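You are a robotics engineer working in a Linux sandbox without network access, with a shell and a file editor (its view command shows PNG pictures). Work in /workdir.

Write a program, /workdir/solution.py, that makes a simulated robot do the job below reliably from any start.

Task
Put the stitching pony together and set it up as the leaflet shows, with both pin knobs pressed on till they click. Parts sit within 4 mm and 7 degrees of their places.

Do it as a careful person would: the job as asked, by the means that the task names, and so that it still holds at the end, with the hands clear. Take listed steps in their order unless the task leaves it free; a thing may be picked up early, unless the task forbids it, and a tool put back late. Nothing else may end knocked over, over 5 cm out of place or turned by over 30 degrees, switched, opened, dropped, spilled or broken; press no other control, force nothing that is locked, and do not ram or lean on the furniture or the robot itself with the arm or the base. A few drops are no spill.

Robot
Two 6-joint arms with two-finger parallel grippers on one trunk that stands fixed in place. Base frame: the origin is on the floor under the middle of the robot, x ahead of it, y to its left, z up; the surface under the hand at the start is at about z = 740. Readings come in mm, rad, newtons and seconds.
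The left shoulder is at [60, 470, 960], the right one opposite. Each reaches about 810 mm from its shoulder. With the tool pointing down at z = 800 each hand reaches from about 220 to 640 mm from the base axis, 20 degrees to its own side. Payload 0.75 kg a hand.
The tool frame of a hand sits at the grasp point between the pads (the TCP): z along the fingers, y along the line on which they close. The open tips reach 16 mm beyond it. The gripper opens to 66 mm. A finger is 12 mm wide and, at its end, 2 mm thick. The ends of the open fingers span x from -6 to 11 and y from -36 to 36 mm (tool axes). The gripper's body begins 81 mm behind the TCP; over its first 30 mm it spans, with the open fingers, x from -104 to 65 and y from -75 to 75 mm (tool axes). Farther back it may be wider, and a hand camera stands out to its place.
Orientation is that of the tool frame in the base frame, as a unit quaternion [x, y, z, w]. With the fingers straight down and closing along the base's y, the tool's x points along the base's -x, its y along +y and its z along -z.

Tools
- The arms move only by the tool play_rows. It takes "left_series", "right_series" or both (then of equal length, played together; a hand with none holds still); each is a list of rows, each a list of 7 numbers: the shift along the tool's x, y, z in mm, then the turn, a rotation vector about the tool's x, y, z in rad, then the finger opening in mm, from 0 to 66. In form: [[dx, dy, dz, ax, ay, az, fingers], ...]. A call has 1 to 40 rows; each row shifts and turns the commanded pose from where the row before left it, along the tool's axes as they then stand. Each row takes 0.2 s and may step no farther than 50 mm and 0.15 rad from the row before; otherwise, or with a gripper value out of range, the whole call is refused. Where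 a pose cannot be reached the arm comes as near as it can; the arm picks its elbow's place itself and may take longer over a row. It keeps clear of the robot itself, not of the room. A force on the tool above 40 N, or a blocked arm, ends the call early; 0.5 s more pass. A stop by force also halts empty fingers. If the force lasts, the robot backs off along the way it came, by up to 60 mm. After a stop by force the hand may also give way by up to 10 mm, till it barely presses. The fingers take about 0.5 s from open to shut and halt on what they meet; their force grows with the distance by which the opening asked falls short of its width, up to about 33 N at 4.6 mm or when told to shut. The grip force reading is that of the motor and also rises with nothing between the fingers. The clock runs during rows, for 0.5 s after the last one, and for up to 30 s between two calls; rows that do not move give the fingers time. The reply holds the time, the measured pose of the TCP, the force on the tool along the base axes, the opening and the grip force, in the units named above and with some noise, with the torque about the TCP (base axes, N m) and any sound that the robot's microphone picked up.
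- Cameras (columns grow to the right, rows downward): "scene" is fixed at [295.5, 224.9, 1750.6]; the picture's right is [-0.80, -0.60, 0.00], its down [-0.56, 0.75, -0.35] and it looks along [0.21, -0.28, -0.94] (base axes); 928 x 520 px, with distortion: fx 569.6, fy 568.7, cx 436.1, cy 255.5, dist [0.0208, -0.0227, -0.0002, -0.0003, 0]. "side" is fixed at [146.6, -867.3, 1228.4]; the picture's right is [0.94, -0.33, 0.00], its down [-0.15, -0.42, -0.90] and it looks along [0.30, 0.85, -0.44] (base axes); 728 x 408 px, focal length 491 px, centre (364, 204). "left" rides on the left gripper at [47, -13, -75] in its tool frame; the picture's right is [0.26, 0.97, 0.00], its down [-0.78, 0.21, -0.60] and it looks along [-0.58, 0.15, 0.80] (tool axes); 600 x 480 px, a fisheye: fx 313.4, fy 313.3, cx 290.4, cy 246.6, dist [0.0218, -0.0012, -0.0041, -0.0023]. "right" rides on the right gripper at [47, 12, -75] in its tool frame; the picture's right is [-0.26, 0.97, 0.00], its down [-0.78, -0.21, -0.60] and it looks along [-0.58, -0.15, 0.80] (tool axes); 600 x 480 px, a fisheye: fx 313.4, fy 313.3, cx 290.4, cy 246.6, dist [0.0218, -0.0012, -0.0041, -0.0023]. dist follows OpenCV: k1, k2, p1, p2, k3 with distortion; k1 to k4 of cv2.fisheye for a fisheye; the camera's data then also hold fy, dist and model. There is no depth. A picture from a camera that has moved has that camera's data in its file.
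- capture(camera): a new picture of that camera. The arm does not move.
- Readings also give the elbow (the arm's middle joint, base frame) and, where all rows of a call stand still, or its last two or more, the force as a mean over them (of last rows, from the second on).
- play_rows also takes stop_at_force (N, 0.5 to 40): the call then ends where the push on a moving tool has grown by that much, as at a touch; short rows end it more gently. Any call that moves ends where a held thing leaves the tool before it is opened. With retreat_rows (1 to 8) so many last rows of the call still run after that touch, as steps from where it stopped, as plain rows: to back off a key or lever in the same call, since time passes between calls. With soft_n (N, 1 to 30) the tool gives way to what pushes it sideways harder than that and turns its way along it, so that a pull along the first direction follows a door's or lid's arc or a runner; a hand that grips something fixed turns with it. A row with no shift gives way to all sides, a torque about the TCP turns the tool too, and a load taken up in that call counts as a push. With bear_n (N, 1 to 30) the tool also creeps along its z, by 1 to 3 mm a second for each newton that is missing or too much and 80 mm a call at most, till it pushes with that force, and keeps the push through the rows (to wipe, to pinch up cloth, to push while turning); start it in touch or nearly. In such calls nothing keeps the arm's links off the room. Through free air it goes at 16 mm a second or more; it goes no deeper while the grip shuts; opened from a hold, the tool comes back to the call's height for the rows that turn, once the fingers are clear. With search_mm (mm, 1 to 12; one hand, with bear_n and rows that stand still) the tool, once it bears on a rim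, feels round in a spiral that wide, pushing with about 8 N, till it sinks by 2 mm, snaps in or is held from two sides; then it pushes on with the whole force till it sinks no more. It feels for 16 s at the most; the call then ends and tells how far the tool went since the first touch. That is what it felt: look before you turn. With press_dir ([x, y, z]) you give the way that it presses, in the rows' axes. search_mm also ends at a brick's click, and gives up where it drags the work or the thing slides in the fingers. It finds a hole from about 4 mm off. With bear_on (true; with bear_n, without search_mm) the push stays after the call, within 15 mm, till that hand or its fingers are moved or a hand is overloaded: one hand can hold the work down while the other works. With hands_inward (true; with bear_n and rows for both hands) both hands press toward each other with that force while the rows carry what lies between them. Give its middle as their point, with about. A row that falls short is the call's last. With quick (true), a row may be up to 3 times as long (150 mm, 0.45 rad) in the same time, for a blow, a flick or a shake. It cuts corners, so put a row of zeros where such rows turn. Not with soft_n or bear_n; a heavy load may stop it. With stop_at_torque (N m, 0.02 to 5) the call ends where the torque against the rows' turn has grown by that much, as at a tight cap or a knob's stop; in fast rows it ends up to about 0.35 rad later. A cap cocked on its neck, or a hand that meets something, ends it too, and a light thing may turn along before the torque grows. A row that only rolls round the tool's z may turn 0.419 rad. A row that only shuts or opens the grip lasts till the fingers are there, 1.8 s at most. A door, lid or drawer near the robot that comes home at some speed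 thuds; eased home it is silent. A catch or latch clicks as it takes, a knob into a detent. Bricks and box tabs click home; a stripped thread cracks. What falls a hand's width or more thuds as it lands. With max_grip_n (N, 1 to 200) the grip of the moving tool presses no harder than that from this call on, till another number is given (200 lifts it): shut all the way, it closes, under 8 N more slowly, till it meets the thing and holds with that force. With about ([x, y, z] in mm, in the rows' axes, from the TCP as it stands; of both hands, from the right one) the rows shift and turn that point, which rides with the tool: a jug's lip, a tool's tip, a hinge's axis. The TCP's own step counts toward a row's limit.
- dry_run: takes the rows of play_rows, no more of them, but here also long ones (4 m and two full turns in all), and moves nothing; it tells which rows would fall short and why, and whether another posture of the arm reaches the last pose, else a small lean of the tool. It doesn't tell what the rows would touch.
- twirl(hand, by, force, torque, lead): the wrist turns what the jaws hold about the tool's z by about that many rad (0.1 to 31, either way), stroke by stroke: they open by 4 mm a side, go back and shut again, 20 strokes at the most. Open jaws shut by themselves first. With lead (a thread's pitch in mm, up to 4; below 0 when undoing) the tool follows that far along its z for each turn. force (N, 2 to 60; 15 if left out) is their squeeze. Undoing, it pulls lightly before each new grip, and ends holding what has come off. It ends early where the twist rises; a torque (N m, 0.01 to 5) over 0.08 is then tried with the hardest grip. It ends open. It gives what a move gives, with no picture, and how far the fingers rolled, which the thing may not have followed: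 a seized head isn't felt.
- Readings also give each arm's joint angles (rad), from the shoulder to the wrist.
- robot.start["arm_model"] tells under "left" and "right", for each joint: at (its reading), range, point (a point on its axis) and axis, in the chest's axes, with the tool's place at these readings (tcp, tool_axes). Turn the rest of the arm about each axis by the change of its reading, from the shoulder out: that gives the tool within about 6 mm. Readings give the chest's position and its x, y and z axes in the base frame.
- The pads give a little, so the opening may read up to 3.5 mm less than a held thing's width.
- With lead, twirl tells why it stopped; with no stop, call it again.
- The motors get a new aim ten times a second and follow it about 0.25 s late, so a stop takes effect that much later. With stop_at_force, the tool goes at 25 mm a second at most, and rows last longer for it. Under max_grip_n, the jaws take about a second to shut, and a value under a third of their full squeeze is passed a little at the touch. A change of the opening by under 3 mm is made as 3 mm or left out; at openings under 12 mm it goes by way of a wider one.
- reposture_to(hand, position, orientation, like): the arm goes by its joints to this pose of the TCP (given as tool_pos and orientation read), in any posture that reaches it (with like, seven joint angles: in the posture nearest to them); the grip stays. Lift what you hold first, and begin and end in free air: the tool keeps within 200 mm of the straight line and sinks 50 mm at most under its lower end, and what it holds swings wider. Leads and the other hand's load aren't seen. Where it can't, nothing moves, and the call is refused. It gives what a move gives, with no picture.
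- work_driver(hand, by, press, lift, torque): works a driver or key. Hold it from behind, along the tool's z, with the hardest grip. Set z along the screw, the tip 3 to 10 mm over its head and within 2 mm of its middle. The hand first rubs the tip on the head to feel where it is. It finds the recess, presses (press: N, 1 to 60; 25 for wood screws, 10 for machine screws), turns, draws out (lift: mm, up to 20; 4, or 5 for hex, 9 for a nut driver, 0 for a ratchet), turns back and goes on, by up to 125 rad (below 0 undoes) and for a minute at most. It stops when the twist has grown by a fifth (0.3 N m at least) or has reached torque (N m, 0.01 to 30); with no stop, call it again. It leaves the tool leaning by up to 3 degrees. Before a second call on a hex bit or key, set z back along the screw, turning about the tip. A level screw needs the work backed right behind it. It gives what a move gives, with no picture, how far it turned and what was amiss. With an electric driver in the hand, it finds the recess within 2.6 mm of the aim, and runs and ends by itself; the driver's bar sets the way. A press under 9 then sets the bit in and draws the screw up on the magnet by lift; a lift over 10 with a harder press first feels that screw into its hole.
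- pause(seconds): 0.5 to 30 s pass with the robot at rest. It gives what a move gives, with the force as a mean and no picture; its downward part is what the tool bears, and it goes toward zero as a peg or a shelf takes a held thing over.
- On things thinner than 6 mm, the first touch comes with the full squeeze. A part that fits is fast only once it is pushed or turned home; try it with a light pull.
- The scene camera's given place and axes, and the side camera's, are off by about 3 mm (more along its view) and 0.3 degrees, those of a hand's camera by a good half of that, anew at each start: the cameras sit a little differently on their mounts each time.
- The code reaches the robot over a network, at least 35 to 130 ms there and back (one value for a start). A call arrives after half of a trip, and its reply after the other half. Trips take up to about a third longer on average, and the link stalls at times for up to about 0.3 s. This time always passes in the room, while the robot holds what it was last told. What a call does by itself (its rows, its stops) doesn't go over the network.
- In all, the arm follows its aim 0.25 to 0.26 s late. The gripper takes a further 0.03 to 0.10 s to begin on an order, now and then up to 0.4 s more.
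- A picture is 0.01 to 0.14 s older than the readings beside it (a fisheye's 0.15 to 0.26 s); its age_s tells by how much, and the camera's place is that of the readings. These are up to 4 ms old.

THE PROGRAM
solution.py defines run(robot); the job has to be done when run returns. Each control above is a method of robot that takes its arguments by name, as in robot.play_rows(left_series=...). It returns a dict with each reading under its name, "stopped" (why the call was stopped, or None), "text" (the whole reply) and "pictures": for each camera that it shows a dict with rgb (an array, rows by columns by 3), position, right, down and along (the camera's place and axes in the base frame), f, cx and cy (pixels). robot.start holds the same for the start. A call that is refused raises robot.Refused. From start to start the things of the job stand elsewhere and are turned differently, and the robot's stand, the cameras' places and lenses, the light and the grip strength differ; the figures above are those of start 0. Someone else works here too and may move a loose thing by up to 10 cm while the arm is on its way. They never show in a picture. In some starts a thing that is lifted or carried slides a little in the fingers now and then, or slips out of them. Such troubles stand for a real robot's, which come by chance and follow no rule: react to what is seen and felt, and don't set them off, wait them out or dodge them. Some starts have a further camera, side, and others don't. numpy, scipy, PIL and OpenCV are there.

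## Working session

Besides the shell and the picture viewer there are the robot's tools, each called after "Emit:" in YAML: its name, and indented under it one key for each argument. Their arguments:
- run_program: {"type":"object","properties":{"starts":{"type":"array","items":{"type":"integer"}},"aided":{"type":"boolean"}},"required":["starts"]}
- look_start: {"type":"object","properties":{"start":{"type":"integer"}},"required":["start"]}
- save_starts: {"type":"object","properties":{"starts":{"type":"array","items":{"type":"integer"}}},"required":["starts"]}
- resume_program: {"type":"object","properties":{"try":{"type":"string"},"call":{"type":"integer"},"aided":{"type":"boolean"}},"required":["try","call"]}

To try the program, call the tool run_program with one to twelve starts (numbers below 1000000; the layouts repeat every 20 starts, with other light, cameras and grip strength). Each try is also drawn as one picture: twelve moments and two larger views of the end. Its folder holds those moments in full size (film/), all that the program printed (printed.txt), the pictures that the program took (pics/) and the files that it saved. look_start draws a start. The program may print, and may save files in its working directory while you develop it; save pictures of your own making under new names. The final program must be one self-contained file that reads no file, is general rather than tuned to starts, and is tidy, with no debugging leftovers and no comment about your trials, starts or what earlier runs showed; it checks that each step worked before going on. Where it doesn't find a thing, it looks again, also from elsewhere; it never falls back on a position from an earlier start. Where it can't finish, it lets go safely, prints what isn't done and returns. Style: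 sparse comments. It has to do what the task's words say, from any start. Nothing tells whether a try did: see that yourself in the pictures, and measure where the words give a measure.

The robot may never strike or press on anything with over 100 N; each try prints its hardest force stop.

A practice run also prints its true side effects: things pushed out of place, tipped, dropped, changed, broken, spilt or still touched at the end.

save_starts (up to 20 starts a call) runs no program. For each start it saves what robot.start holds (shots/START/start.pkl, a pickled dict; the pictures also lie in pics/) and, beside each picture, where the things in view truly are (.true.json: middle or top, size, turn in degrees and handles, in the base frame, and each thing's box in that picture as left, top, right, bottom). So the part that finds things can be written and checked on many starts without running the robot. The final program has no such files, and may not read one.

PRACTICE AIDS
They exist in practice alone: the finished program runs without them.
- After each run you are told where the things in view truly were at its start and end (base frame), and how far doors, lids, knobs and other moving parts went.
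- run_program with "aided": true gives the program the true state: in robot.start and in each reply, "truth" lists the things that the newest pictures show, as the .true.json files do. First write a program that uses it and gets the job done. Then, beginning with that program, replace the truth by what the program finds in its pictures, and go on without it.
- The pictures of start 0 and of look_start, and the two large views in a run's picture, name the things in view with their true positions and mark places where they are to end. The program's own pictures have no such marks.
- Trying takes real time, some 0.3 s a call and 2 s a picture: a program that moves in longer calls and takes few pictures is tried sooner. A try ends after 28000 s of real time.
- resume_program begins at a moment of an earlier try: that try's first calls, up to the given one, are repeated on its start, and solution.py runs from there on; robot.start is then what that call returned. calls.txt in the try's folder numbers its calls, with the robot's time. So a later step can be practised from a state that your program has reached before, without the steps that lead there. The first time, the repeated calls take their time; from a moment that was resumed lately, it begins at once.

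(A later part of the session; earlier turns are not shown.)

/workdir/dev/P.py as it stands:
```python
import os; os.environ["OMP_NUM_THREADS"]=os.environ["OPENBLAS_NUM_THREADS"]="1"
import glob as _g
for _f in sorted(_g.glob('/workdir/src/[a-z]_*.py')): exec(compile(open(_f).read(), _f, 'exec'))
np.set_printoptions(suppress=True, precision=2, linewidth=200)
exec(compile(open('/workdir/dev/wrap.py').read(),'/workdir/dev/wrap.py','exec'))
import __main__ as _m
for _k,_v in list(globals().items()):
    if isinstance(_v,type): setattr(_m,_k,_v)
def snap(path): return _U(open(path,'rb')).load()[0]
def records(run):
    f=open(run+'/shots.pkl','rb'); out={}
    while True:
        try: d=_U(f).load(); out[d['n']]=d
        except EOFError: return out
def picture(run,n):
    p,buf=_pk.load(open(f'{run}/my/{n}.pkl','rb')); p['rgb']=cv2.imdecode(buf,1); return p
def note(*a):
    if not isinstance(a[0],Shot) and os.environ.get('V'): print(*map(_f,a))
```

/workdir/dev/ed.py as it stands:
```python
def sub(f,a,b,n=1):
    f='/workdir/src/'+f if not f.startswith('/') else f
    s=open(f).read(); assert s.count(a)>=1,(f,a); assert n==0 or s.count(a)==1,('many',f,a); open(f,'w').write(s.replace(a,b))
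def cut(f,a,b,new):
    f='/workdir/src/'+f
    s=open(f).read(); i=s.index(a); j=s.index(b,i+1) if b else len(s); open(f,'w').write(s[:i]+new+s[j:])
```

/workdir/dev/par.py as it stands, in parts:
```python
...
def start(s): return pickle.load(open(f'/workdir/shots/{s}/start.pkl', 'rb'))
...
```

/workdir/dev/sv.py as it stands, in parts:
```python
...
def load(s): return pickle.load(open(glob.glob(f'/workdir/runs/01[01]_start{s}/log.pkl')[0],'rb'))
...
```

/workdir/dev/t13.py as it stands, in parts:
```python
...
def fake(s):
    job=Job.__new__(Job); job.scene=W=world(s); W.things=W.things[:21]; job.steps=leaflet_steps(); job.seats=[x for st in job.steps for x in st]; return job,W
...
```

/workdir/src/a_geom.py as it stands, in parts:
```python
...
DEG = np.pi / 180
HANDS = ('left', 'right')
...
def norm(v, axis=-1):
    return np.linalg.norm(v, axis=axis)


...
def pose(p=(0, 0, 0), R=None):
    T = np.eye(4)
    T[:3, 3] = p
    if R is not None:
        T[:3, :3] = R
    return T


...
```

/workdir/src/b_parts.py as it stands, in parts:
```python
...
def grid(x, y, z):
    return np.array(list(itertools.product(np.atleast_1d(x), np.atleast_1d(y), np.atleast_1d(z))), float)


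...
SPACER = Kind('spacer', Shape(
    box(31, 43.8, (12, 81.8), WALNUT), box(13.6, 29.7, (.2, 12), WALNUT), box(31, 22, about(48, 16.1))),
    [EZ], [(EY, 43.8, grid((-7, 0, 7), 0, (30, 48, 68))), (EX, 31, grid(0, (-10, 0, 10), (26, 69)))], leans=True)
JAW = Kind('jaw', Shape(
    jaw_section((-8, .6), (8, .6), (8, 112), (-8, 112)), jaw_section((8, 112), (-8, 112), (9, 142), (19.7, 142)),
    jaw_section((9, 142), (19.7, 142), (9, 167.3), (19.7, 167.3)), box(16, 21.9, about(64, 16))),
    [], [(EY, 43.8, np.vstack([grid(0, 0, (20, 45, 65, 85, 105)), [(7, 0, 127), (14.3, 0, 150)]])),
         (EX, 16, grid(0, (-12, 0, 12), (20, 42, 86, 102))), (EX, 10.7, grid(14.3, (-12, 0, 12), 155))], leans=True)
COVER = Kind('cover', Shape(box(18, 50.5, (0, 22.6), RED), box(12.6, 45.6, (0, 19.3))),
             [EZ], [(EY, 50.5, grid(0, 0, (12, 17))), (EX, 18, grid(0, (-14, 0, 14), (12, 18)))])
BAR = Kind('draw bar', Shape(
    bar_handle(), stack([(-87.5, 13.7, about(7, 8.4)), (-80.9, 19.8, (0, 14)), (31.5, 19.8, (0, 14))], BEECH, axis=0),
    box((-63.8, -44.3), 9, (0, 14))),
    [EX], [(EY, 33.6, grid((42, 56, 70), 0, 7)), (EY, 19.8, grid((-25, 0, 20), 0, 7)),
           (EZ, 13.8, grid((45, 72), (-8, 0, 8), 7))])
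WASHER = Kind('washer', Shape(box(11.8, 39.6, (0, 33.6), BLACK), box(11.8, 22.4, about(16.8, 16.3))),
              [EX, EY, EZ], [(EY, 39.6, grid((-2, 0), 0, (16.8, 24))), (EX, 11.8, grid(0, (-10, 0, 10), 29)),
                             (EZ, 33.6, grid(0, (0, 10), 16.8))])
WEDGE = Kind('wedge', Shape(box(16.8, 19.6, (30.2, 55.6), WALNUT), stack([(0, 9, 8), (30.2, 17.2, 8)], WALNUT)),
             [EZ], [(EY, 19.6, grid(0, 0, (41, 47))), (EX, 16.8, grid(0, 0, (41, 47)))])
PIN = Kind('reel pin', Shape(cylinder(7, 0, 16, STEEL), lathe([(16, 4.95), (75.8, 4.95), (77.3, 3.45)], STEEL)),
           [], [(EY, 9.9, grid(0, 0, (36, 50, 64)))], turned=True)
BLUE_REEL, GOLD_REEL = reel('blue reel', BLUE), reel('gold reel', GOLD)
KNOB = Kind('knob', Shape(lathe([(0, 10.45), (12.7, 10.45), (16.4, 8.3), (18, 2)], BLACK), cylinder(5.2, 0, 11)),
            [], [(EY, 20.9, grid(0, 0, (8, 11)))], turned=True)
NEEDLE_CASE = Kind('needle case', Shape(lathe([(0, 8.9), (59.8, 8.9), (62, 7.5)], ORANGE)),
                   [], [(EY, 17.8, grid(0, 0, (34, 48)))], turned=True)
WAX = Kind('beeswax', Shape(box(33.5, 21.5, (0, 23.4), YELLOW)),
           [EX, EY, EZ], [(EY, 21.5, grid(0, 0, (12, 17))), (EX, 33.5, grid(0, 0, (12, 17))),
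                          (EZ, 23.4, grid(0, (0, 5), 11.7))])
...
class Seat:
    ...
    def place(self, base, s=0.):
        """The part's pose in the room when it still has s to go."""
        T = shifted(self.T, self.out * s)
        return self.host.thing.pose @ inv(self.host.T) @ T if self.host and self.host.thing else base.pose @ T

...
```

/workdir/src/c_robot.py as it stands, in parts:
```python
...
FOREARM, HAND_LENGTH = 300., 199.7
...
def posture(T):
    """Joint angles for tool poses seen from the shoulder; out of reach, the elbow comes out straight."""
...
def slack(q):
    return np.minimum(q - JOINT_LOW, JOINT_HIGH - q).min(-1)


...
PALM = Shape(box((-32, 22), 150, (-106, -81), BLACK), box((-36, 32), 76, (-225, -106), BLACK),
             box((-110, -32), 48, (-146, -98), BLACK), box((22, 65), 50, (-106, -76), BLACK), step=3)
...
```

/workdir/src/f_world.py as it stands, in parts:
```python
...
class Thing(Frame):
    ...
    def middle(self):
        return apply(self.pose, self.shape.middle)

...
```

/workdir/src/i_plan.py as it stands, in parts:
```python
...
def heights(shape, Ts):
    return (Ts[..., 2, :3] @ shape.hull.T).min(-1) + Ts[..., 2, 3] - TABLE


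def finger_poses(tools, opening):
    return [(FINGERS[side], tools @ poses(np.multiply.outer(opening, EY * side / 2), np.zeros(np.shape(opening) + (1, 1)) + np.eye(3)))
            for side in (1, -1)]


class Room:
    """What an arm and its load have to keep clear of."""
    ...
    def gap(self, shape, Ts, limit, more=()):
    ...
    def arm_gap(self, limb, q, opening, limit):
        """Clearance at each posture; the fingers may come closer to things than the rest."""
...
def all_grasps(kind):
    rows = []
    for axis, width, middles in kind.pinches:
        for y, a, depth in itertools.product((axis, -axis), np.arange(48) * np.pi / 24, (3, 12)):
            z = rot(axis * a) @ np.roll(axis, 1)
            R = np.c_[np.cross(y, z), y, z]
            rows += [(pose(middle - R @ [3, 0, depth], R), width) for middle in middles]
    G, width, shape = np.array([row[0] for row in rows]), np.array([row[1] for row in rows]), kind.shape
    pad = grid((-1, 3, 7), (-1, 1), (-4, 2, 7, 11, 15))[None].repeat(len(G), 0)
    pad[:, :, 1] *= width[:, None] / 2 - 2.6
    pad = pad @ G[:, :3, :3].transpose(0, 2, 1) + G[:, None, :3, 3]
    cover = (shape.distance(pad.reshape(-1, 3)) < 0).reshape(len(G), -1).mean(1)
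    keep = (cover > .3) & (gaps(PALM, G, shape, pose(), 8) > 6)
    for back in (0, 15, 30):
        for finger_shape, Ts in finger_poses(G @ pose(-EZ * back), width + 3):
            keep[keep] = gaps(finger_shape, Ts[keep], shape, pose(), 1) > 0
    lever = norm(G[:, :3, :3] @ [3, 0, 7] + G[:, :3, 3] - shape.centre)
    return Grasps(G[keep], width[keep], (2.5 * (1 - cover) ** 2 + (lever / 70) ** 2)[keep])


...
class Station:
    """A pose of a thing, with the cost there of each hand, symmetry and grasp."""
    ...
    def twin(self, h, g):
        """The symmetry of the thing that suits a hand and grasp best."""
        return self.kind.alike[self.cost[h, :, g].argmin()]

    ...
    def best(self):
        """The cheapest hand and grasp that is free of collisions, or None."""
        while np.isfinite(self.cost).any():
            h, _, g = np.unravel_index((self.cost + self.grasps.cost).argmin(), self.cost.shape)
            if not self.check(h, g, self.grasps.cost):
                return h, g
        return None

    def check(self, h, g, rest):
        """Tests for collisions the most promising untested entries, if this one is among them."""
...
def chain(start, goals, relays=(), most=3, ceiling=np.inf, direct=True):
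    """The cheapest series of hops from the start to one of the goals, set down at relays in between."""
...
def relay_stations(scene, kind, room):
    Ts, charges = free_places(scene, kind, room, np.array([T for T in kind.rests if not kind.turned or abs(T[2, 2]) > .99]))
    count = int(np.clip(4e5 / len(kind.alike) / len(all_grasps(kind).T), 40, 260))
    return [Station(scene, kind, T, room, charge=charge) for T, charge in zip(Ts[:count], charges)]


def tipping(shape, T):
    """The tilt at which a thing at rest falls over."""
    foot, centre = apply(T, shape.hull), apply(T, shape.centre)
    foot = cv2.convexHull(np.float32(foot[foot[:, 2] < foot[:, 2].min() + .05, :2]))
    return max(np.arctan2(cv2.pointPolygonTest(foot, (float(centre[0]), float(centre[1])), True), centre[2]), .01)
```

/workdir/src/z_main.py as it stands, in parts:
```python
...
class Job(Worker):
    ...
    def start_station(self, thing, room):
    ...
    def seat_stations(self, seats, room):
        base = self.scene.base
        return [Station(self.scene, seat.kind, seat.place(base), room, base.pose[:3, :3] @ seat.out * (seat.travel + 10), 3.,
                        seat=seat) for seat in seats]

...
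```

View /workdir/v/a.png

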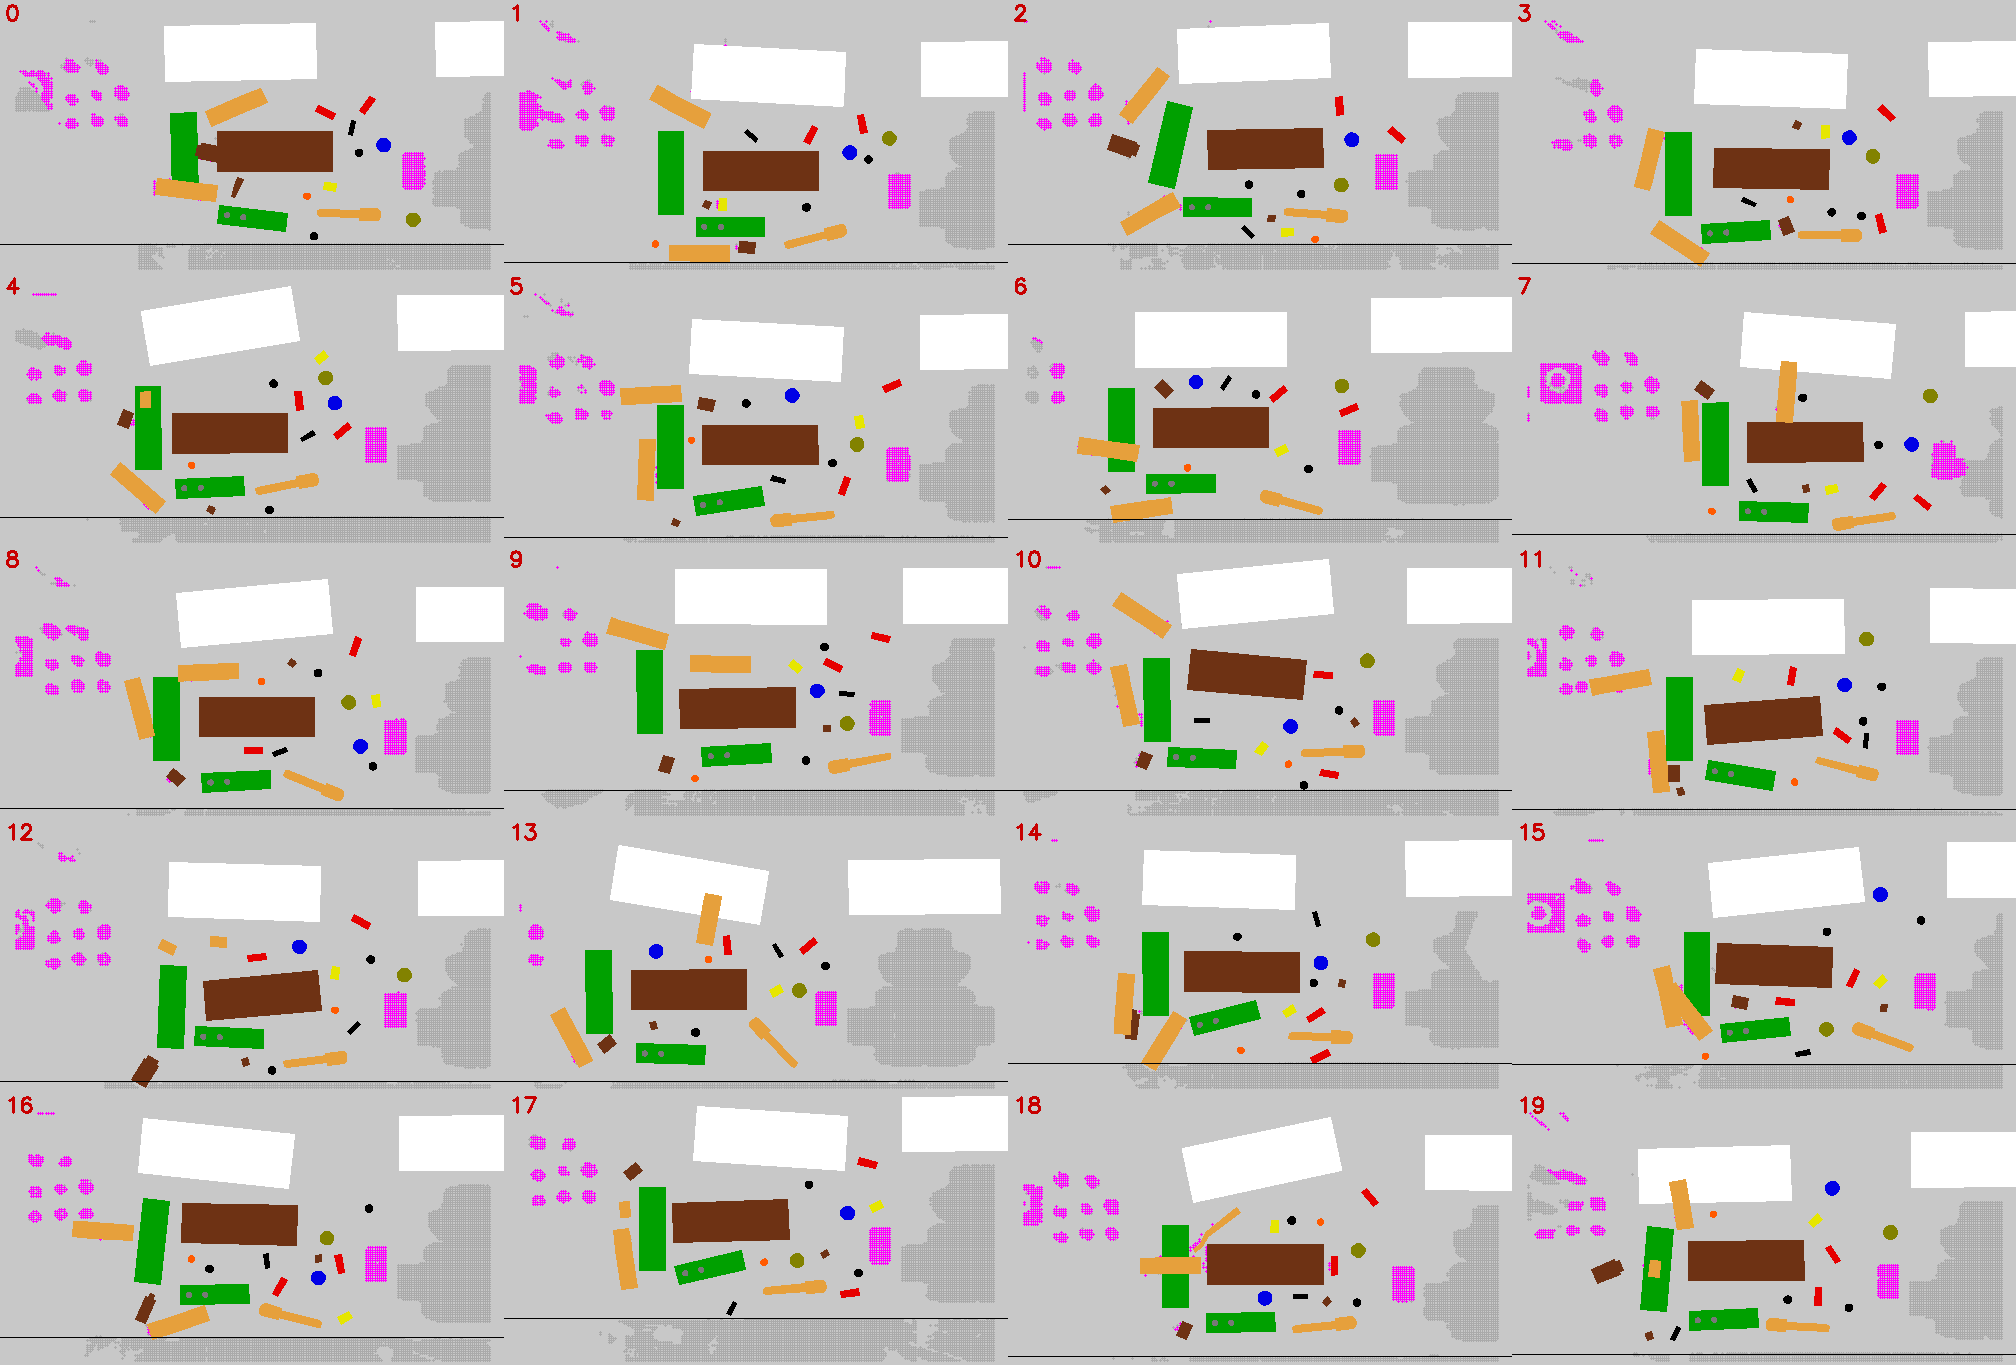

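```bash
cd /workdir/dev && (python3 t13.py 0 1 2 3 4 5 6 7 8 9 > /tmp/a.txt &  python3 t13.py 10 11 12 13 14 15 16 17 18 19 > /tmp/b.txt; wait); cat /tmp/a.txt /tmp/b.txt
```

```text
0 25 spaL2 jawL1 jawLL11 covR4 covRR5 draR4 wasRL6 wedLLL11 reeL0 reeL0 golR1 bluRL1 knoL2 knoR2 neeR0 beeR1
1 31 spaL0 jawL1 FAIL(jaw [663 230] pick0 seat[1]) covRR4 covRR5 draR4 FAIL(washer [582  33] pick0 seat[1]) wedL1 reeL0 reeL0 golR1 bluRL1 knoL2 knoRL3 neeLR2 beeLR4
2 21 spaL0 jawL1 jawLL22 covR6 covRR6 draR5 wasL4 wedL1 reeL0 reeL0 golRL1 bluRL1 knoL1 knoL2 neeR0 beeR1
3 24 spaR0 jawL1 jawLL24 covR4 covRR5 draR4 wasLL4 wedRL8 reeL0 reeL0 golR1 bluRL1 knoR2 knoRL3 neeR0 beeR1
4 32 spaL0 jawL0 jawLL23 covRLL8 FAIL(cover [ 521 -231] pick1 seat[1]) draRR24 wasRL4 wedL1 reeL0 reeL0 bluRL1 golRL1 knoL1 knoRL6 neeR3 beeR4
5 15 spaL0 jawL1 jawL5 covR4 covR5 draR4 wasL2 wedL1 reeL0 reeL0 golR1 bluRL1 knoR2 FAIL(knob [597  46] pick0 seat[1]) beeR1 neeLR2
6 18 spaL0 jawL1 jawL5 covRL5 FAIL(cover [624 -31] pick0 seat[1]) FAIL(draw bar [320 -66] pick1 seat[0]) FAIL(washer [654 114] pick0 seat[1]) wedL1 reeL0 reeL0 bluL0 golRL1 knoL2 FAIL(knob [622  31] pick0 seat[1]) neeL1 beeR2
7 18 spaL1 jawL5 FAIL(jaw [629 -43] pick0 seat[1]) covR4 covR4 draR4 wasLL4 wedL1 reeL0 reeL0 golR0 bluRL1 knoR1 knoR4 neeR0 beeR1
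8 27 spaL0 jawL1 jawLL26 covL5 covRL8 draR4 wasRL4 wedRL8 reeL0 reeL0 golR1 bluRL1 knoR2 knoRL3 beeR1 FAIL(needle case [584  -6] pick0 seat[1])
9 27 spaL0 FAIL(jaw [716 347] pick0 seat[1, 1]) FAIL(jaw [632 117] pick0 seat[1]) covR5 FAIL(cover [ 627 -194] pick1 seat[1]) draR5 wasRL4 wedRL7 reeL0 reeL0 bluRL1 golRL1 knoL2 knoRL4 neeR1 beeR2
10 19 spaL0 jawL4 FAIL(jaw [766 347] pick0 seat[0]) FAIL(cover [ 326 -172] pick1 seat[0, 1]) FAIL(cover [ 602 -155] pick1 seat[1]) draRL25 FAIL(washer [474 181] pick1 seat[0]) FAIL(wedge [ 469 -242] pick1 seat[0]) reeL1 reeLR3 bluR0 golR1 knoR1 knoR2 neeL0 FAIL(beeswax [396  15] pick1 seat[0])
11 20 spaL0 jawL1 jawLL23 covR5 covR5 draR4 wasRL4 wedL1 reeL0 reeL0 golR1 bluRL1 knoR2 knoRL3 neeR0 beeLR4
12 22 spaLL1 jawL0 jawLL21 covR4 covLL6 draR4 wasRL4 wedL1 reeL0 reeL0 golR0 bluRL1 knoL1 knoR2 neeR0 beeR1
13 31 spaL0 jawL1 jawL5 covLL7 covRL9 FAIL(draw bar [338 -30] pick1 seat[0]) wasRL4 wedL1 reeL0 reeL0 bluL0 golL1 knoL1 knoRL2 neeL1 beeR3
14 29 FAIL(spacer [389 373] pick0 seat[1]) jawL1 jawL4 covRL5 covRL5 draRR24 wasRL5 wedRL7 reeL0 reeL0 golRL1 bluRL1 knoRL2 FAIL(knob [632  83] pick0 seat[1]) neeR0 beeR1
15 16 spaR0 jawL1 jawL4 covR4 covRR5 draRLL18 wasR3 wedR1 reeR0 reeR0 golR0 bluR1 knoR1 knoR2 neeL0 beeRL3
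16 31 spaLL1 jawL1 jawL4 covLL6 FAIL(cover [ 481 -223] pick1 seat[1]) FAIL(draw bar [335 -87] pick1 seat[0]) wasL4 wedRL7 reeL0 reeL0 bluL1 golRL1 knoL1 knoRL3 beeR2 neeLR2
17 26 FAIL(spacer [739 362] pick0 seat[1]) jawL1 jawL3 covRL6 FAIL(cover [ 762 -289] pick0 seat[1]) FAIL(draw bar [413 -87] pick1 seat[0]) wasL3 wedRL8 reeL0 reeL0 golL1 bluRL1 knoRL3 knoRL5 neeR1 beeR3
18 36 spaL0 jawL1 jawLL22 covRR5 covRR7 draR4 wasRL4 wedRL7 reeL0 reeL0 bluL0 golR1 knoR2 knoRL4 neeR0 FAIL(beeswax [586 -21] pick0 seat[1])
19 32 spaL0 jawL0 jawL1 covL5 FAIL(cover [ 508 -172] pick1 seat[1]) draR5 wasL3 wedL1 reeL0 reeL0 golRL1 bluRL1 knoL1 knoRL2 beeR2 neeLR2
```

```bash
cd /workdir/dev && cat > t18.py <<'EOF'
from t13 import *
def upto(s,n):
    job,W=fake(s)
    for seat in job.seats[:n]:
        th=[p for p in W.parts if not p.seat and p.kind is seat.kind][0]; th.T=W.base.pose@seat.T; th.seat,seat.thing=seat,th
    return job,W
def table(st,n=8):
    for h in range(2):
        for _ in range(300):
            c=np.where(st.checked[h],np.inf,st.cost[h])
            if not np.isfinite(c).any(): break
            st.check(h,c.min(0).argmin(),0*st.grasps.cost) or st.checked[h].__setitem__(np.unravel_index(c.argmin(),c.shape),True)
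        c=st.cost[h].min(0)+st.grasps.cost; z=np.round([(st.twin(h,g)@st.grasps.T[g])[:3,2] for g in range(len(c))],1); seen={}
        for g in np.argsort(c):
            if np.isfinite(c[g]): seen.setdefault((*z[g].tolist(),float(st.grasps.width[g])),round(float(c[g]),1))
        print('  ',HANDS[h],list(seen.items())[:n])
if __name__=='__main__':
  for s in (4,9,16,19):
    job,W=upto(s,3); print(s,len(all_grasps(COVER).T),[T[2,:3].round(2) for T in COVER.rests])
    for k in (3,4):
        other=job.seats[7-k]
        room=Room(W,[],[(COVER.shape,other.place(W.base))]); room.extra=[]
        table(job.seat_stations([job.seats[k]],room)[0],5)
EOF
python3 t18.py
```

```text
4 1244 [array([0.00, 0.00, 1.00]), array([0.00, 1.00, 0.00]), array([-1.00,  0.00,  0.00]), array([-0.00, -0.00, -1.00])]
   left [((1.0, -0.0, -0.0, 50.5), 2.6), ((1.0, -0.0, 0.1, 50.5), 2.7), ((1.0, -0.0, -0.1, 50.5), 2.8), ((1.0, -0.0, 0.3, 50.5), 3.1), ((1.0, -0.0, -0.3, 50.5), 3.7)]
   right [((-1.0, 0.0, -0.1, 50.5), 3.6), ((-1.0, 0.0, -0.3, 50.5), 3.8), ((-1.0, 0.0, -0.0, 50.5), 3.8), ((-0.9, 0.0, -0.4, 50.5), 3.9)]
   left [((-0.8, 0.0, -0.6, 50.5), 2.5), ((-0.7, 0.0, -0.7, 50.5), 2.7), ((-0.6, 0.0, -0.8, 50.5), 2.8), ((-0.9, 0.0, -0.5, 50.5), 2.8), ((-1.0, 0.0, 0.1, 50.5), 3.1)]
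   right [((1.0, -0.0, -0.1, 50.5), 2.9), ((1.0, -0.0, -0.0, 50.5), 2.9), ((1.0, -0.0, 0.1, 50.5), 3.2), ((1.0, -0.0, -0.3, 50.5), 3.7)]
9 1244 [array([0.00, 0.00, 1.00]), array([0.00, 1.00, 0.00]), array([-1.00,  0.00,  0.00]), array([-0.00, -0.00, -1.00])]
   left [((1.0, -0.0, -0.0, 50.5), 2.6), ((1.0, -0.0, 0.1, 50.5), 2.7), ((1.0, -0.0, -0.1, 50.5), 2.8), ((1.0, -0.0, 0.3, 50.5), 3.1), ((1.0, -0.0, -0.3, 50.5), 3.7)]
   right [((-0.9, 0.0, -0.5, 50.5), 3.3), ((-0.9, 0.0, -0.4, 50.5), 3.4), ((-1.0, 0.0, -0.1, 50.5), 3.4), ((-1.0, 0.0, -0.3, 50.5), 3.5), ((-1.0, 0.0, -0.0, 50.5), 3.6)]
   left [((-0.8, 0.0, -0.6, 50.5), 2.5), ((-0.7, 0.0, -0.7, 50.5), 2.7), ((-0.6, 0.0, -0.8, 50.5), 2.8), ((-0.9, 0.0, -0.5, 50.5), 2.8), ((-1.0, 0.0, 0.1, 50.5), 3.1)]
   right [((1.0, -0.0, -0.1, 50.5), 2.8), ((1.0, -0.0, -0.0, 50.5), 2.8), ((1.0, -0.0, 0.1, 50.5), 3.1), ((1.0, -0.0, -0.3, 50.5), 3.7), ((1.0, -0.0, 0.3, 50.5), 3.8)]
16 1244 [array([0.00, 0.00, 1.00]), array([0.00, 1.00, 0.00]), array([-1.00,  0.00,  0.00]), array([-0.00, -0.00, -1.00])]
   left [((1.0, -0.0, -0.1, 50.5), 3.0), ((1.0, -0.0, -0.0, 50.5), 3.0), ((1.0, -0.0, 0.1, 50.5), 3.3), ((1.0, -0.0, -0.3, 50.5), 3.8)]
   right []
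   left [((-0.9, 0.0, -0.4, 50.5), 3.5), ((-1.0, 0.0, -0.1, 50.5), 3.6), ((-0.9, 0.0, -0.5, 50.5), 3.6), ((-1.0, 0.0, -0.3, 50.5), 3.7), ((-1.0, 0.0, -0.0, 50.5), 3.8)]
   right []
19 1244 [array([0.00, 0.00, 1.00]), array([0.00, 1.00, 0.00]), array([-1.00,  0.00,  0.00]), array([-0.00, -0.00, -1.00])]
   left [((1.0, -0.0, -0.0, 50.5), 2.6), ((1.0, -0.0, 0.1, 50.5), 2.7), ((1.0, -0.0, -0.1, 50.5), 2.8), ((1.0, -0.0, 0.3, 50.5), 3.1), ((1.0, -0.0, -0.3, 50.5), 3.7)]
   right [((-0.8, 0.0, -0.6, 50.5), 2.7), ((-0.9, 0.0, -0.5, 50.5), 2.8), ((-1.0, 0.0, -0.1, 50.5), 3.3), ((-0.9, 0.0, -0.4, 50.5), 3.3), ((-1.0, 0.0, -0.0, 50.5), 3.3)]
   left [((-0.8, 0.0, -0.6, 50.5), 2.5), ((-0.7, 0.0, -0.7, 50.5), 2.7), ((-0.6, 0.0, -0.8, 50.5), 2.8), ((-0.9, 0.0, -0.5, 50.5), 2.8), ((-1.0, 0.0, 0.1, 50.5), 3.1)]
   right [((1.0, -0.0, -0.0, 50.5), 2.6), ((1.0, -0.0, -0.1, 50.5), 2.8), ((1.0, -0.0, 0.1, 50.5), 2.8), ((1.0, -0.0, 0.3, 50.5), 3.5), ((1.0, -0.0, -0.3, 50.5), 3.7)]
```

```bash
cd /workdir/dev && cat > t19.py <<'EOF'
from t18 import *
for s in (4,9,16,19):
  for k in (3,4):
    job,W=upto(s,3); covers=[p for p in W.parts if p.kind is COVER]
    for a,b in (covers,covers[::-1]):
        T0=a.T; a.T=job.seats[7-k].place(W.base)
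        room=Room(W,[b]); st=job.start_station(b,room); g=job.seat_stations([job.seats[k]],room)
        t=time.time(); R=relay_stations(W,COVER,room); t1=time.time()
        n=[0]; c0=Station.check
        def chk(self,*a): r=c0(self,*a); n[0]+=r; return r
        Station.check=chk; hops=chain(st,g,R); Station.check=c0
        print(s,k,b.middle[:2].round(),len(R),round(t1-t,1),round(time.time()-t1,1),n,hops and ([h.hand for h in hops],hops[0].cost))
        if a is covers[0]: table(g[0],20)
        a.T=T0
  break
EOF
python3 t19.py
```

```text
4 3 [ 606.00 -110.00] 160 0.4 1.7 [57] None
   left [((1.0, -0.0, -0.0, 50.5), 2.6), ((1.0, -0.0, 0.1, 50.5), 2.7), ((1.0, -0.0, -0.1, 50.5), 2.8), ((1.0, -0.0, 0.3, 50.5), 3.1), ((1.0, -0.0, -0.3, 50.5), 3.7)]
   right [((-1.0, 0.0, -0.1, 50.5), 3.6), ((-1.0, 0.0, -0.3, 50.5), 3.8), ((-1.0, 0.0, -0.0, 50.5), 3.8), ((-0.9, 0.0, -0.4, 50.5), 3.9)]
4 3 [ 522.00 -231.00] 160 0.4 1.3 [50] None
4 4 [ 606.00 -110.00] 160 0.5 1.1 [36] (['right', 'left'], np.float32(13.675462))
   left [((-0.8, 0.0, -0.6, 50.5), 2.5), ((-0.7, 0.0, -0.7, 50.5), 2.7), ((-0.6, 0.0, -0.8, 50.5), 2.8), ((-0.9, 0.0, -0.5, 50.5), 2.8), ((-1.0, 0.0, 0.1, 50.5), 3.1), ((-1.0, 0.0, -0.1, 50.5), 3.3), ((-1.0, 0.0, -0.0, 50.5), 3.3), ((-0.9, 0.0, -0.4, 50.5), 3.3), ((-1.0, 0.0, 0.3, 50.5), 3.4), ((-1.0, 0.0, -0.3, 50.5), 3.5)]
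   right [((1.0, -0.0, -0.1, 50.5), 2.9), ((1.0, -0.0, -0.0, 50.5), 2.9), ((1.0, -0.0, 0.1, 50.5), 3.2), ((1.0, -0.0, -0.3, 50.5), 3.7)]
4 4 [ 522.00 -231.00] 160 0.4 2.4 [72] (['right', 'left', 'left'], np.float32(18.487442))
```

```bash
cd /workdir/dev && python3 - <<'EOF'
from ed import *
sub('i_plan.py','''    pad = grid((-1, 3, 7), (-1, 1), (-4, 2, 7, 11, 15))[None].repeat(len(G), 0)
    pad[:, :, 1] *= width[:, None] / 2 - 2.6
''','''    pad = grid((-1, 3, 7), (-1, 1), (-4, 2, 7, 11, 15))[None].repeat(len(G), 0)
    pad[:, :, 1] *= width[:, None] / 2 - 2.2
''')
EOF
python3 t19.py; python3 -c "
from P import *
for k in (SPACER,JAW,COVER,BAR,WASHER,WEDGE,PIN,BLUE_REEL,KNOB,NEEDLE_CASE,WAX): print(k.name,len(all_grasps(k).T),len(k.alike),[(T[2,:3].round(2).tolist(),round(float(tipping(k.shape,T)/DEG))) for T in k.rests])"
```

```text
4 3 [ 606.00 -110.00] 130 0.4 1.9 [57] (['right', 'right'], np.float32(13.938365))
   left [((1.0, 0.0, -0.1, 50.5), 1.2), ((1.0, 0.0, -0.3, 50.5), 1.3), ((1.0, 0.0, 0.0, 50.5), 1.4), ((0.9, 0.0, -0.5, 50.5), 1.4), ((0.4, 0.0, -0.9, 50.5), 1.4), ((0.5, 0.0, -0.9, 50.5), 1.5), ((1.0, 0.0, 0.3, 50.5), 1.6), ((1.0, 0.0, 0.1, 50.5), 1.6), ((0.8, 0.0, -0.6, 50.5), 1.6), ((0.7, 0.0, -0.7, 50.5), 1.8), ((0.6, 0.0, -0.8, 50.5), 1.8), ((0.9, 0.0, -0.4, 50.5), 1.8), ((0.3, 0.0, -1.0, 50.5), 2.0)]
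   right [((-0.9, 0.0, -0.4, 50.5), 2.0), ((-1.0, 0.0, -0.3, 50.5), 2.2), ((-0.9, 0.0, -0.5, 50.5), 3.0), ((-1.0, 0.0, -0.1, 50.5), 3.2), ((-1.0, 0.0, -0.0, 50.5), 3.4)]
4 3 [ 522.00 -231.00] 130 0.4 2.2 [65] (['right', 'right'], np.float32(13.523557))
4 4 [ 606.00 -110.00] 130 0.4 2.4 [66] (['right', 'left'], np.float32(11.487178))
   left [((-0.7, 0.0, -0.7, 50.5), 1.7), ((-0.6, 0.0, -0.8, 50.5), 1.7), ((-0.4, 0.0, -0.9, 50.5), 1.7), ((-0.8, 0.0, -0.6, 50.5), 1.7), ((-0.5, 0.0, -0.9, 50.5), 1.7), ((-0.9, 0.0, -0.5, 50.5), 1.8), ((-0.9, 0.0, -0.4, 50.5), 1.8), ((-1.0, 0.0, -0.3, 50.5), 2.1), ((-1.0, 0.0, 0.1, 50.5), 2.7), ((-1.0, 0.0, 0.3, 50.5), 2.7), ((-1.0, 0.0, -0.1, 50.5), 2.8), ((-1.0, 0.0, -0.0, 50.5), 2.8), ((-0.3, 0.0, -1.0, 50.5), 3.0)]
   right [((1.0, 0.0, -0.1, 50.5), 1.2), ((1.0, 0.0, -0.3, 50.5), 1.3), ((0.9, 0.0, -0.5, 50.5), 1.6), ((1.0, 0.0, 0.0, 50.5), 1.6), ((0.9, 0.0, -0.4, 50.5), 1.8), ((1.0, 0.0, 0.1, 50.5), 2.0), ((0.8, 0.0, -0.6, 50.5), 3.2)]
4 4 [ 522.00 -231.00] 130 0.4 2.1 [66] (['right', 'right'], np.float32(11.605897))
spacer 2880 2 [([0.0, 0.0, 1.0], 9), ([0.0, 1.0, 0.0], 35), ([-1.0, 0.0, 0.0], 55), ([-0.0, -0.0, -1.0], 22)]
jaw 2687 1 [([0.0, 0.0, 1.0], 3), ([0.0, 1.0, 0.0], 27), ([1.0, 0.0, 0.0], 63), ([-1.0, 0.0, 0.08], 62), ([0.0, -1.0, 0.0], 27)]
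cover 1536 2 [([0.0, 0.0, 1.0], 36), ([0.0, 1.0, 0.0], 20), ([-1.0, 0.0, 0.0], 49), ([-0.0, -0.0, -1.0], 41)]
draw bar 1612 2 [([0.0, 0.0, 1.0], 54), ([0.06, 1.0, 0.0], 24), ([1.0, 0.0, 0.0], 3), ([-1.0, 0.0, 0.0], 3)]
washer 1728 4 [([0.0, 0.0, 1.0], 19), ([0.0, 1.0, 0.0], 17), ([-1.0, 0.0, 0.0], 70)]
wedge 768 2 [([0.0, 0.0, 1.0], 7), ([1.0, 0.0, -0.01], 20), ([0.0, -1.0, 0.0], 18), ([-0.0, -0.0, -1.0], 20)]
reel pin 554 24 [([0.0, 0.0, 1.0], 11), ([0.71, 0.71, -0.03], 6), ([-0.0, -0.0, -1.0], 4)]
blue reel 384 48 [([0.0, 0.0, 1.0], 38), ([-0.53, 0.85, 0.0], 6)]
knob 384 24 [([0.0, 0.0, 1.0], 53), ([-0.11, -0.99, 0.0], 6), ([-0.86, 0.1, -0.5], 5), ([-0.0, -0.0, -1.0], 11)]
needle case 384 24 [([0.0, 0.0, 1.0], 16), ([-0.33, 0.94, 0.0], 6), ([-0.0, -0.0, -1.0], 13)]
beeswax 1152 4 [([0.0, 0.0, 1.0], 43), ([0.0, 1.0, 0.0], 47), ([-1.0, 0.0, 0.0], 33)]
```

```bash
cd /workdir/dev && cat > t20.py <<'EOF'
from t18 import *
for s,name,xy in ((17,'spacer',(739,362)),(17,'cover',(762,-289)),(1,'jaw',(663,230)),(7,'jaw',(629,-43)),(9,'jaw',(716,347)),(9,'jaw',(632,117)),(10,'jaw',(766,347)),(4,'beeswax',(700,-170)),(17,'knob',(700,-120)),(0,'jaw',(659,63))):
    job,W=fake(s); th=min([p for p in W.parts if p.kind.name==name],key=lambda p:norm(p.middle[:2]-xy))
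    room=Room(W,[th]); G=all_grasps(th.kind); tools=((th.pose@th.kind.alike)[:,None]@G.T).reshape(-1,4,4); op=np.tile(np.minimum(G.width+14,66),len(th.kind.alike))
    limb=W.limbs['left' if xy[1]>0 else 'right']; low=np.min([heights(sh,Ts) for sh,Ts in finger_poses(tools,op)],0); ok=(low>1.5)&(heights(PALM,tools)>4); tools,op=tools[ok],op[ok]
    q=limb.posture(tools); sl=slack(q); k=np.argsort(-sl)[:60]; gap=room.arm_gap(limb,q[k],op[k],8)
    w=norm(tools[:,:3,3]-HAND_LENGTH*tools[:,:3,2]-limb.origin)
    print(s,name,th.middle.round(),th.pose[2,:3].round(2),'best',bool(job.start_station(th,room).best()),'slack',sl[k[0]].round(3),q[k[0]],'minwrist',w.min().round(),'gap',gap.max().round(1),sl[k][gap.argmax()].round(3))
import pickle
print(pickle.load(open('../shots/0/start.pkl','rb'))['arm_model']['right']['range'])
EOF
python3 t20.py
```

```text
17 spacer [739.00 363.00 781.00] [-0.00 -0.00  1.00] best False slack 0.189 [ 0.05  1.04  0.96 -1.07  0.79 -1.63] minwrist 552.0 gap -8.3 0.189
17 cover [ 762.00 -290.00  751.00] [ 0.00 -0.00  1.00] best False slack -0.018 [ 0.40  1.24  0.79 -1.32  0.57  1.63] minwrist 578.0 gap 8.0 -0.216
1 jaw [663.00 230.00 749.00] [-1.00  0.00  0.08] best False slack -0.231 [-0.64  1.45  0.19  0.68  1.64 -1.68] minwrist 645.0 gap 5.6 -0.231
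7 jaw [629.00 -43.00 770.00] [-0.94 -0.00  0.35] best False slack 0.084 [ 0.90  1.14  0.91 -1.04  0.86  1.65] minwrist 561.0 gap 8.0 -0.216
9 jaw [716.00 348.00 754.00] [ 1.00 -0.00  0.00] best False slack -0.224 [ 0.11  1.45  0.20 -0.74  1.82  1.91] minwrist 665.0 gap 8.0 -0.224
9 jaw [632.00 118.00 754.00] [1.00 0.00 0.00] best False slack -0.096 [-0.23  1.32  0.52 -0.83  1.26 -1.51] minwrist 595.0 gap 3.5 -0.224
10 jaw [767.00 347.00 754.00] [1.00 0.00 0.00] best False slack -0.224 [-0.44  1.42  0.20  0.65  1.46 -1.53] minwrist 663.0 gap 4.0 -0.224
4 beeswax [ 726.00 -174.00  752.00] [0.00 0.00 1.00] best False slack 0.052 [ 0.33  1.17  0.94  1.51  0.34 -1.72] minwrist 564.0 gap 2.7 -0.219
17 knob [ 702.00 -127.00  749.00] [-0.00  0.00  1.00] best False slack 0.042 [ 0.44  1.17  0.88  0.71  0.26 -0.82] minwrist 568.0 gap 8.0 -0.216
0 jaw [663.00  63.00 754.00] [1.00 0.00 0.00] best False slack 0.116 [-0.39  1.11  0.96 -0.89  0.69 -1.73] minwrist 562.0 gap 2.2 0.019
[[-3.05433, 3.05433], [-1.81514, 1.22173], [0.0, 0.0], [0.03491, 3.10669], [-3.05433, 3.05433], [-1.8326, 2.19911], [-3.05433, 3.05433]]
```

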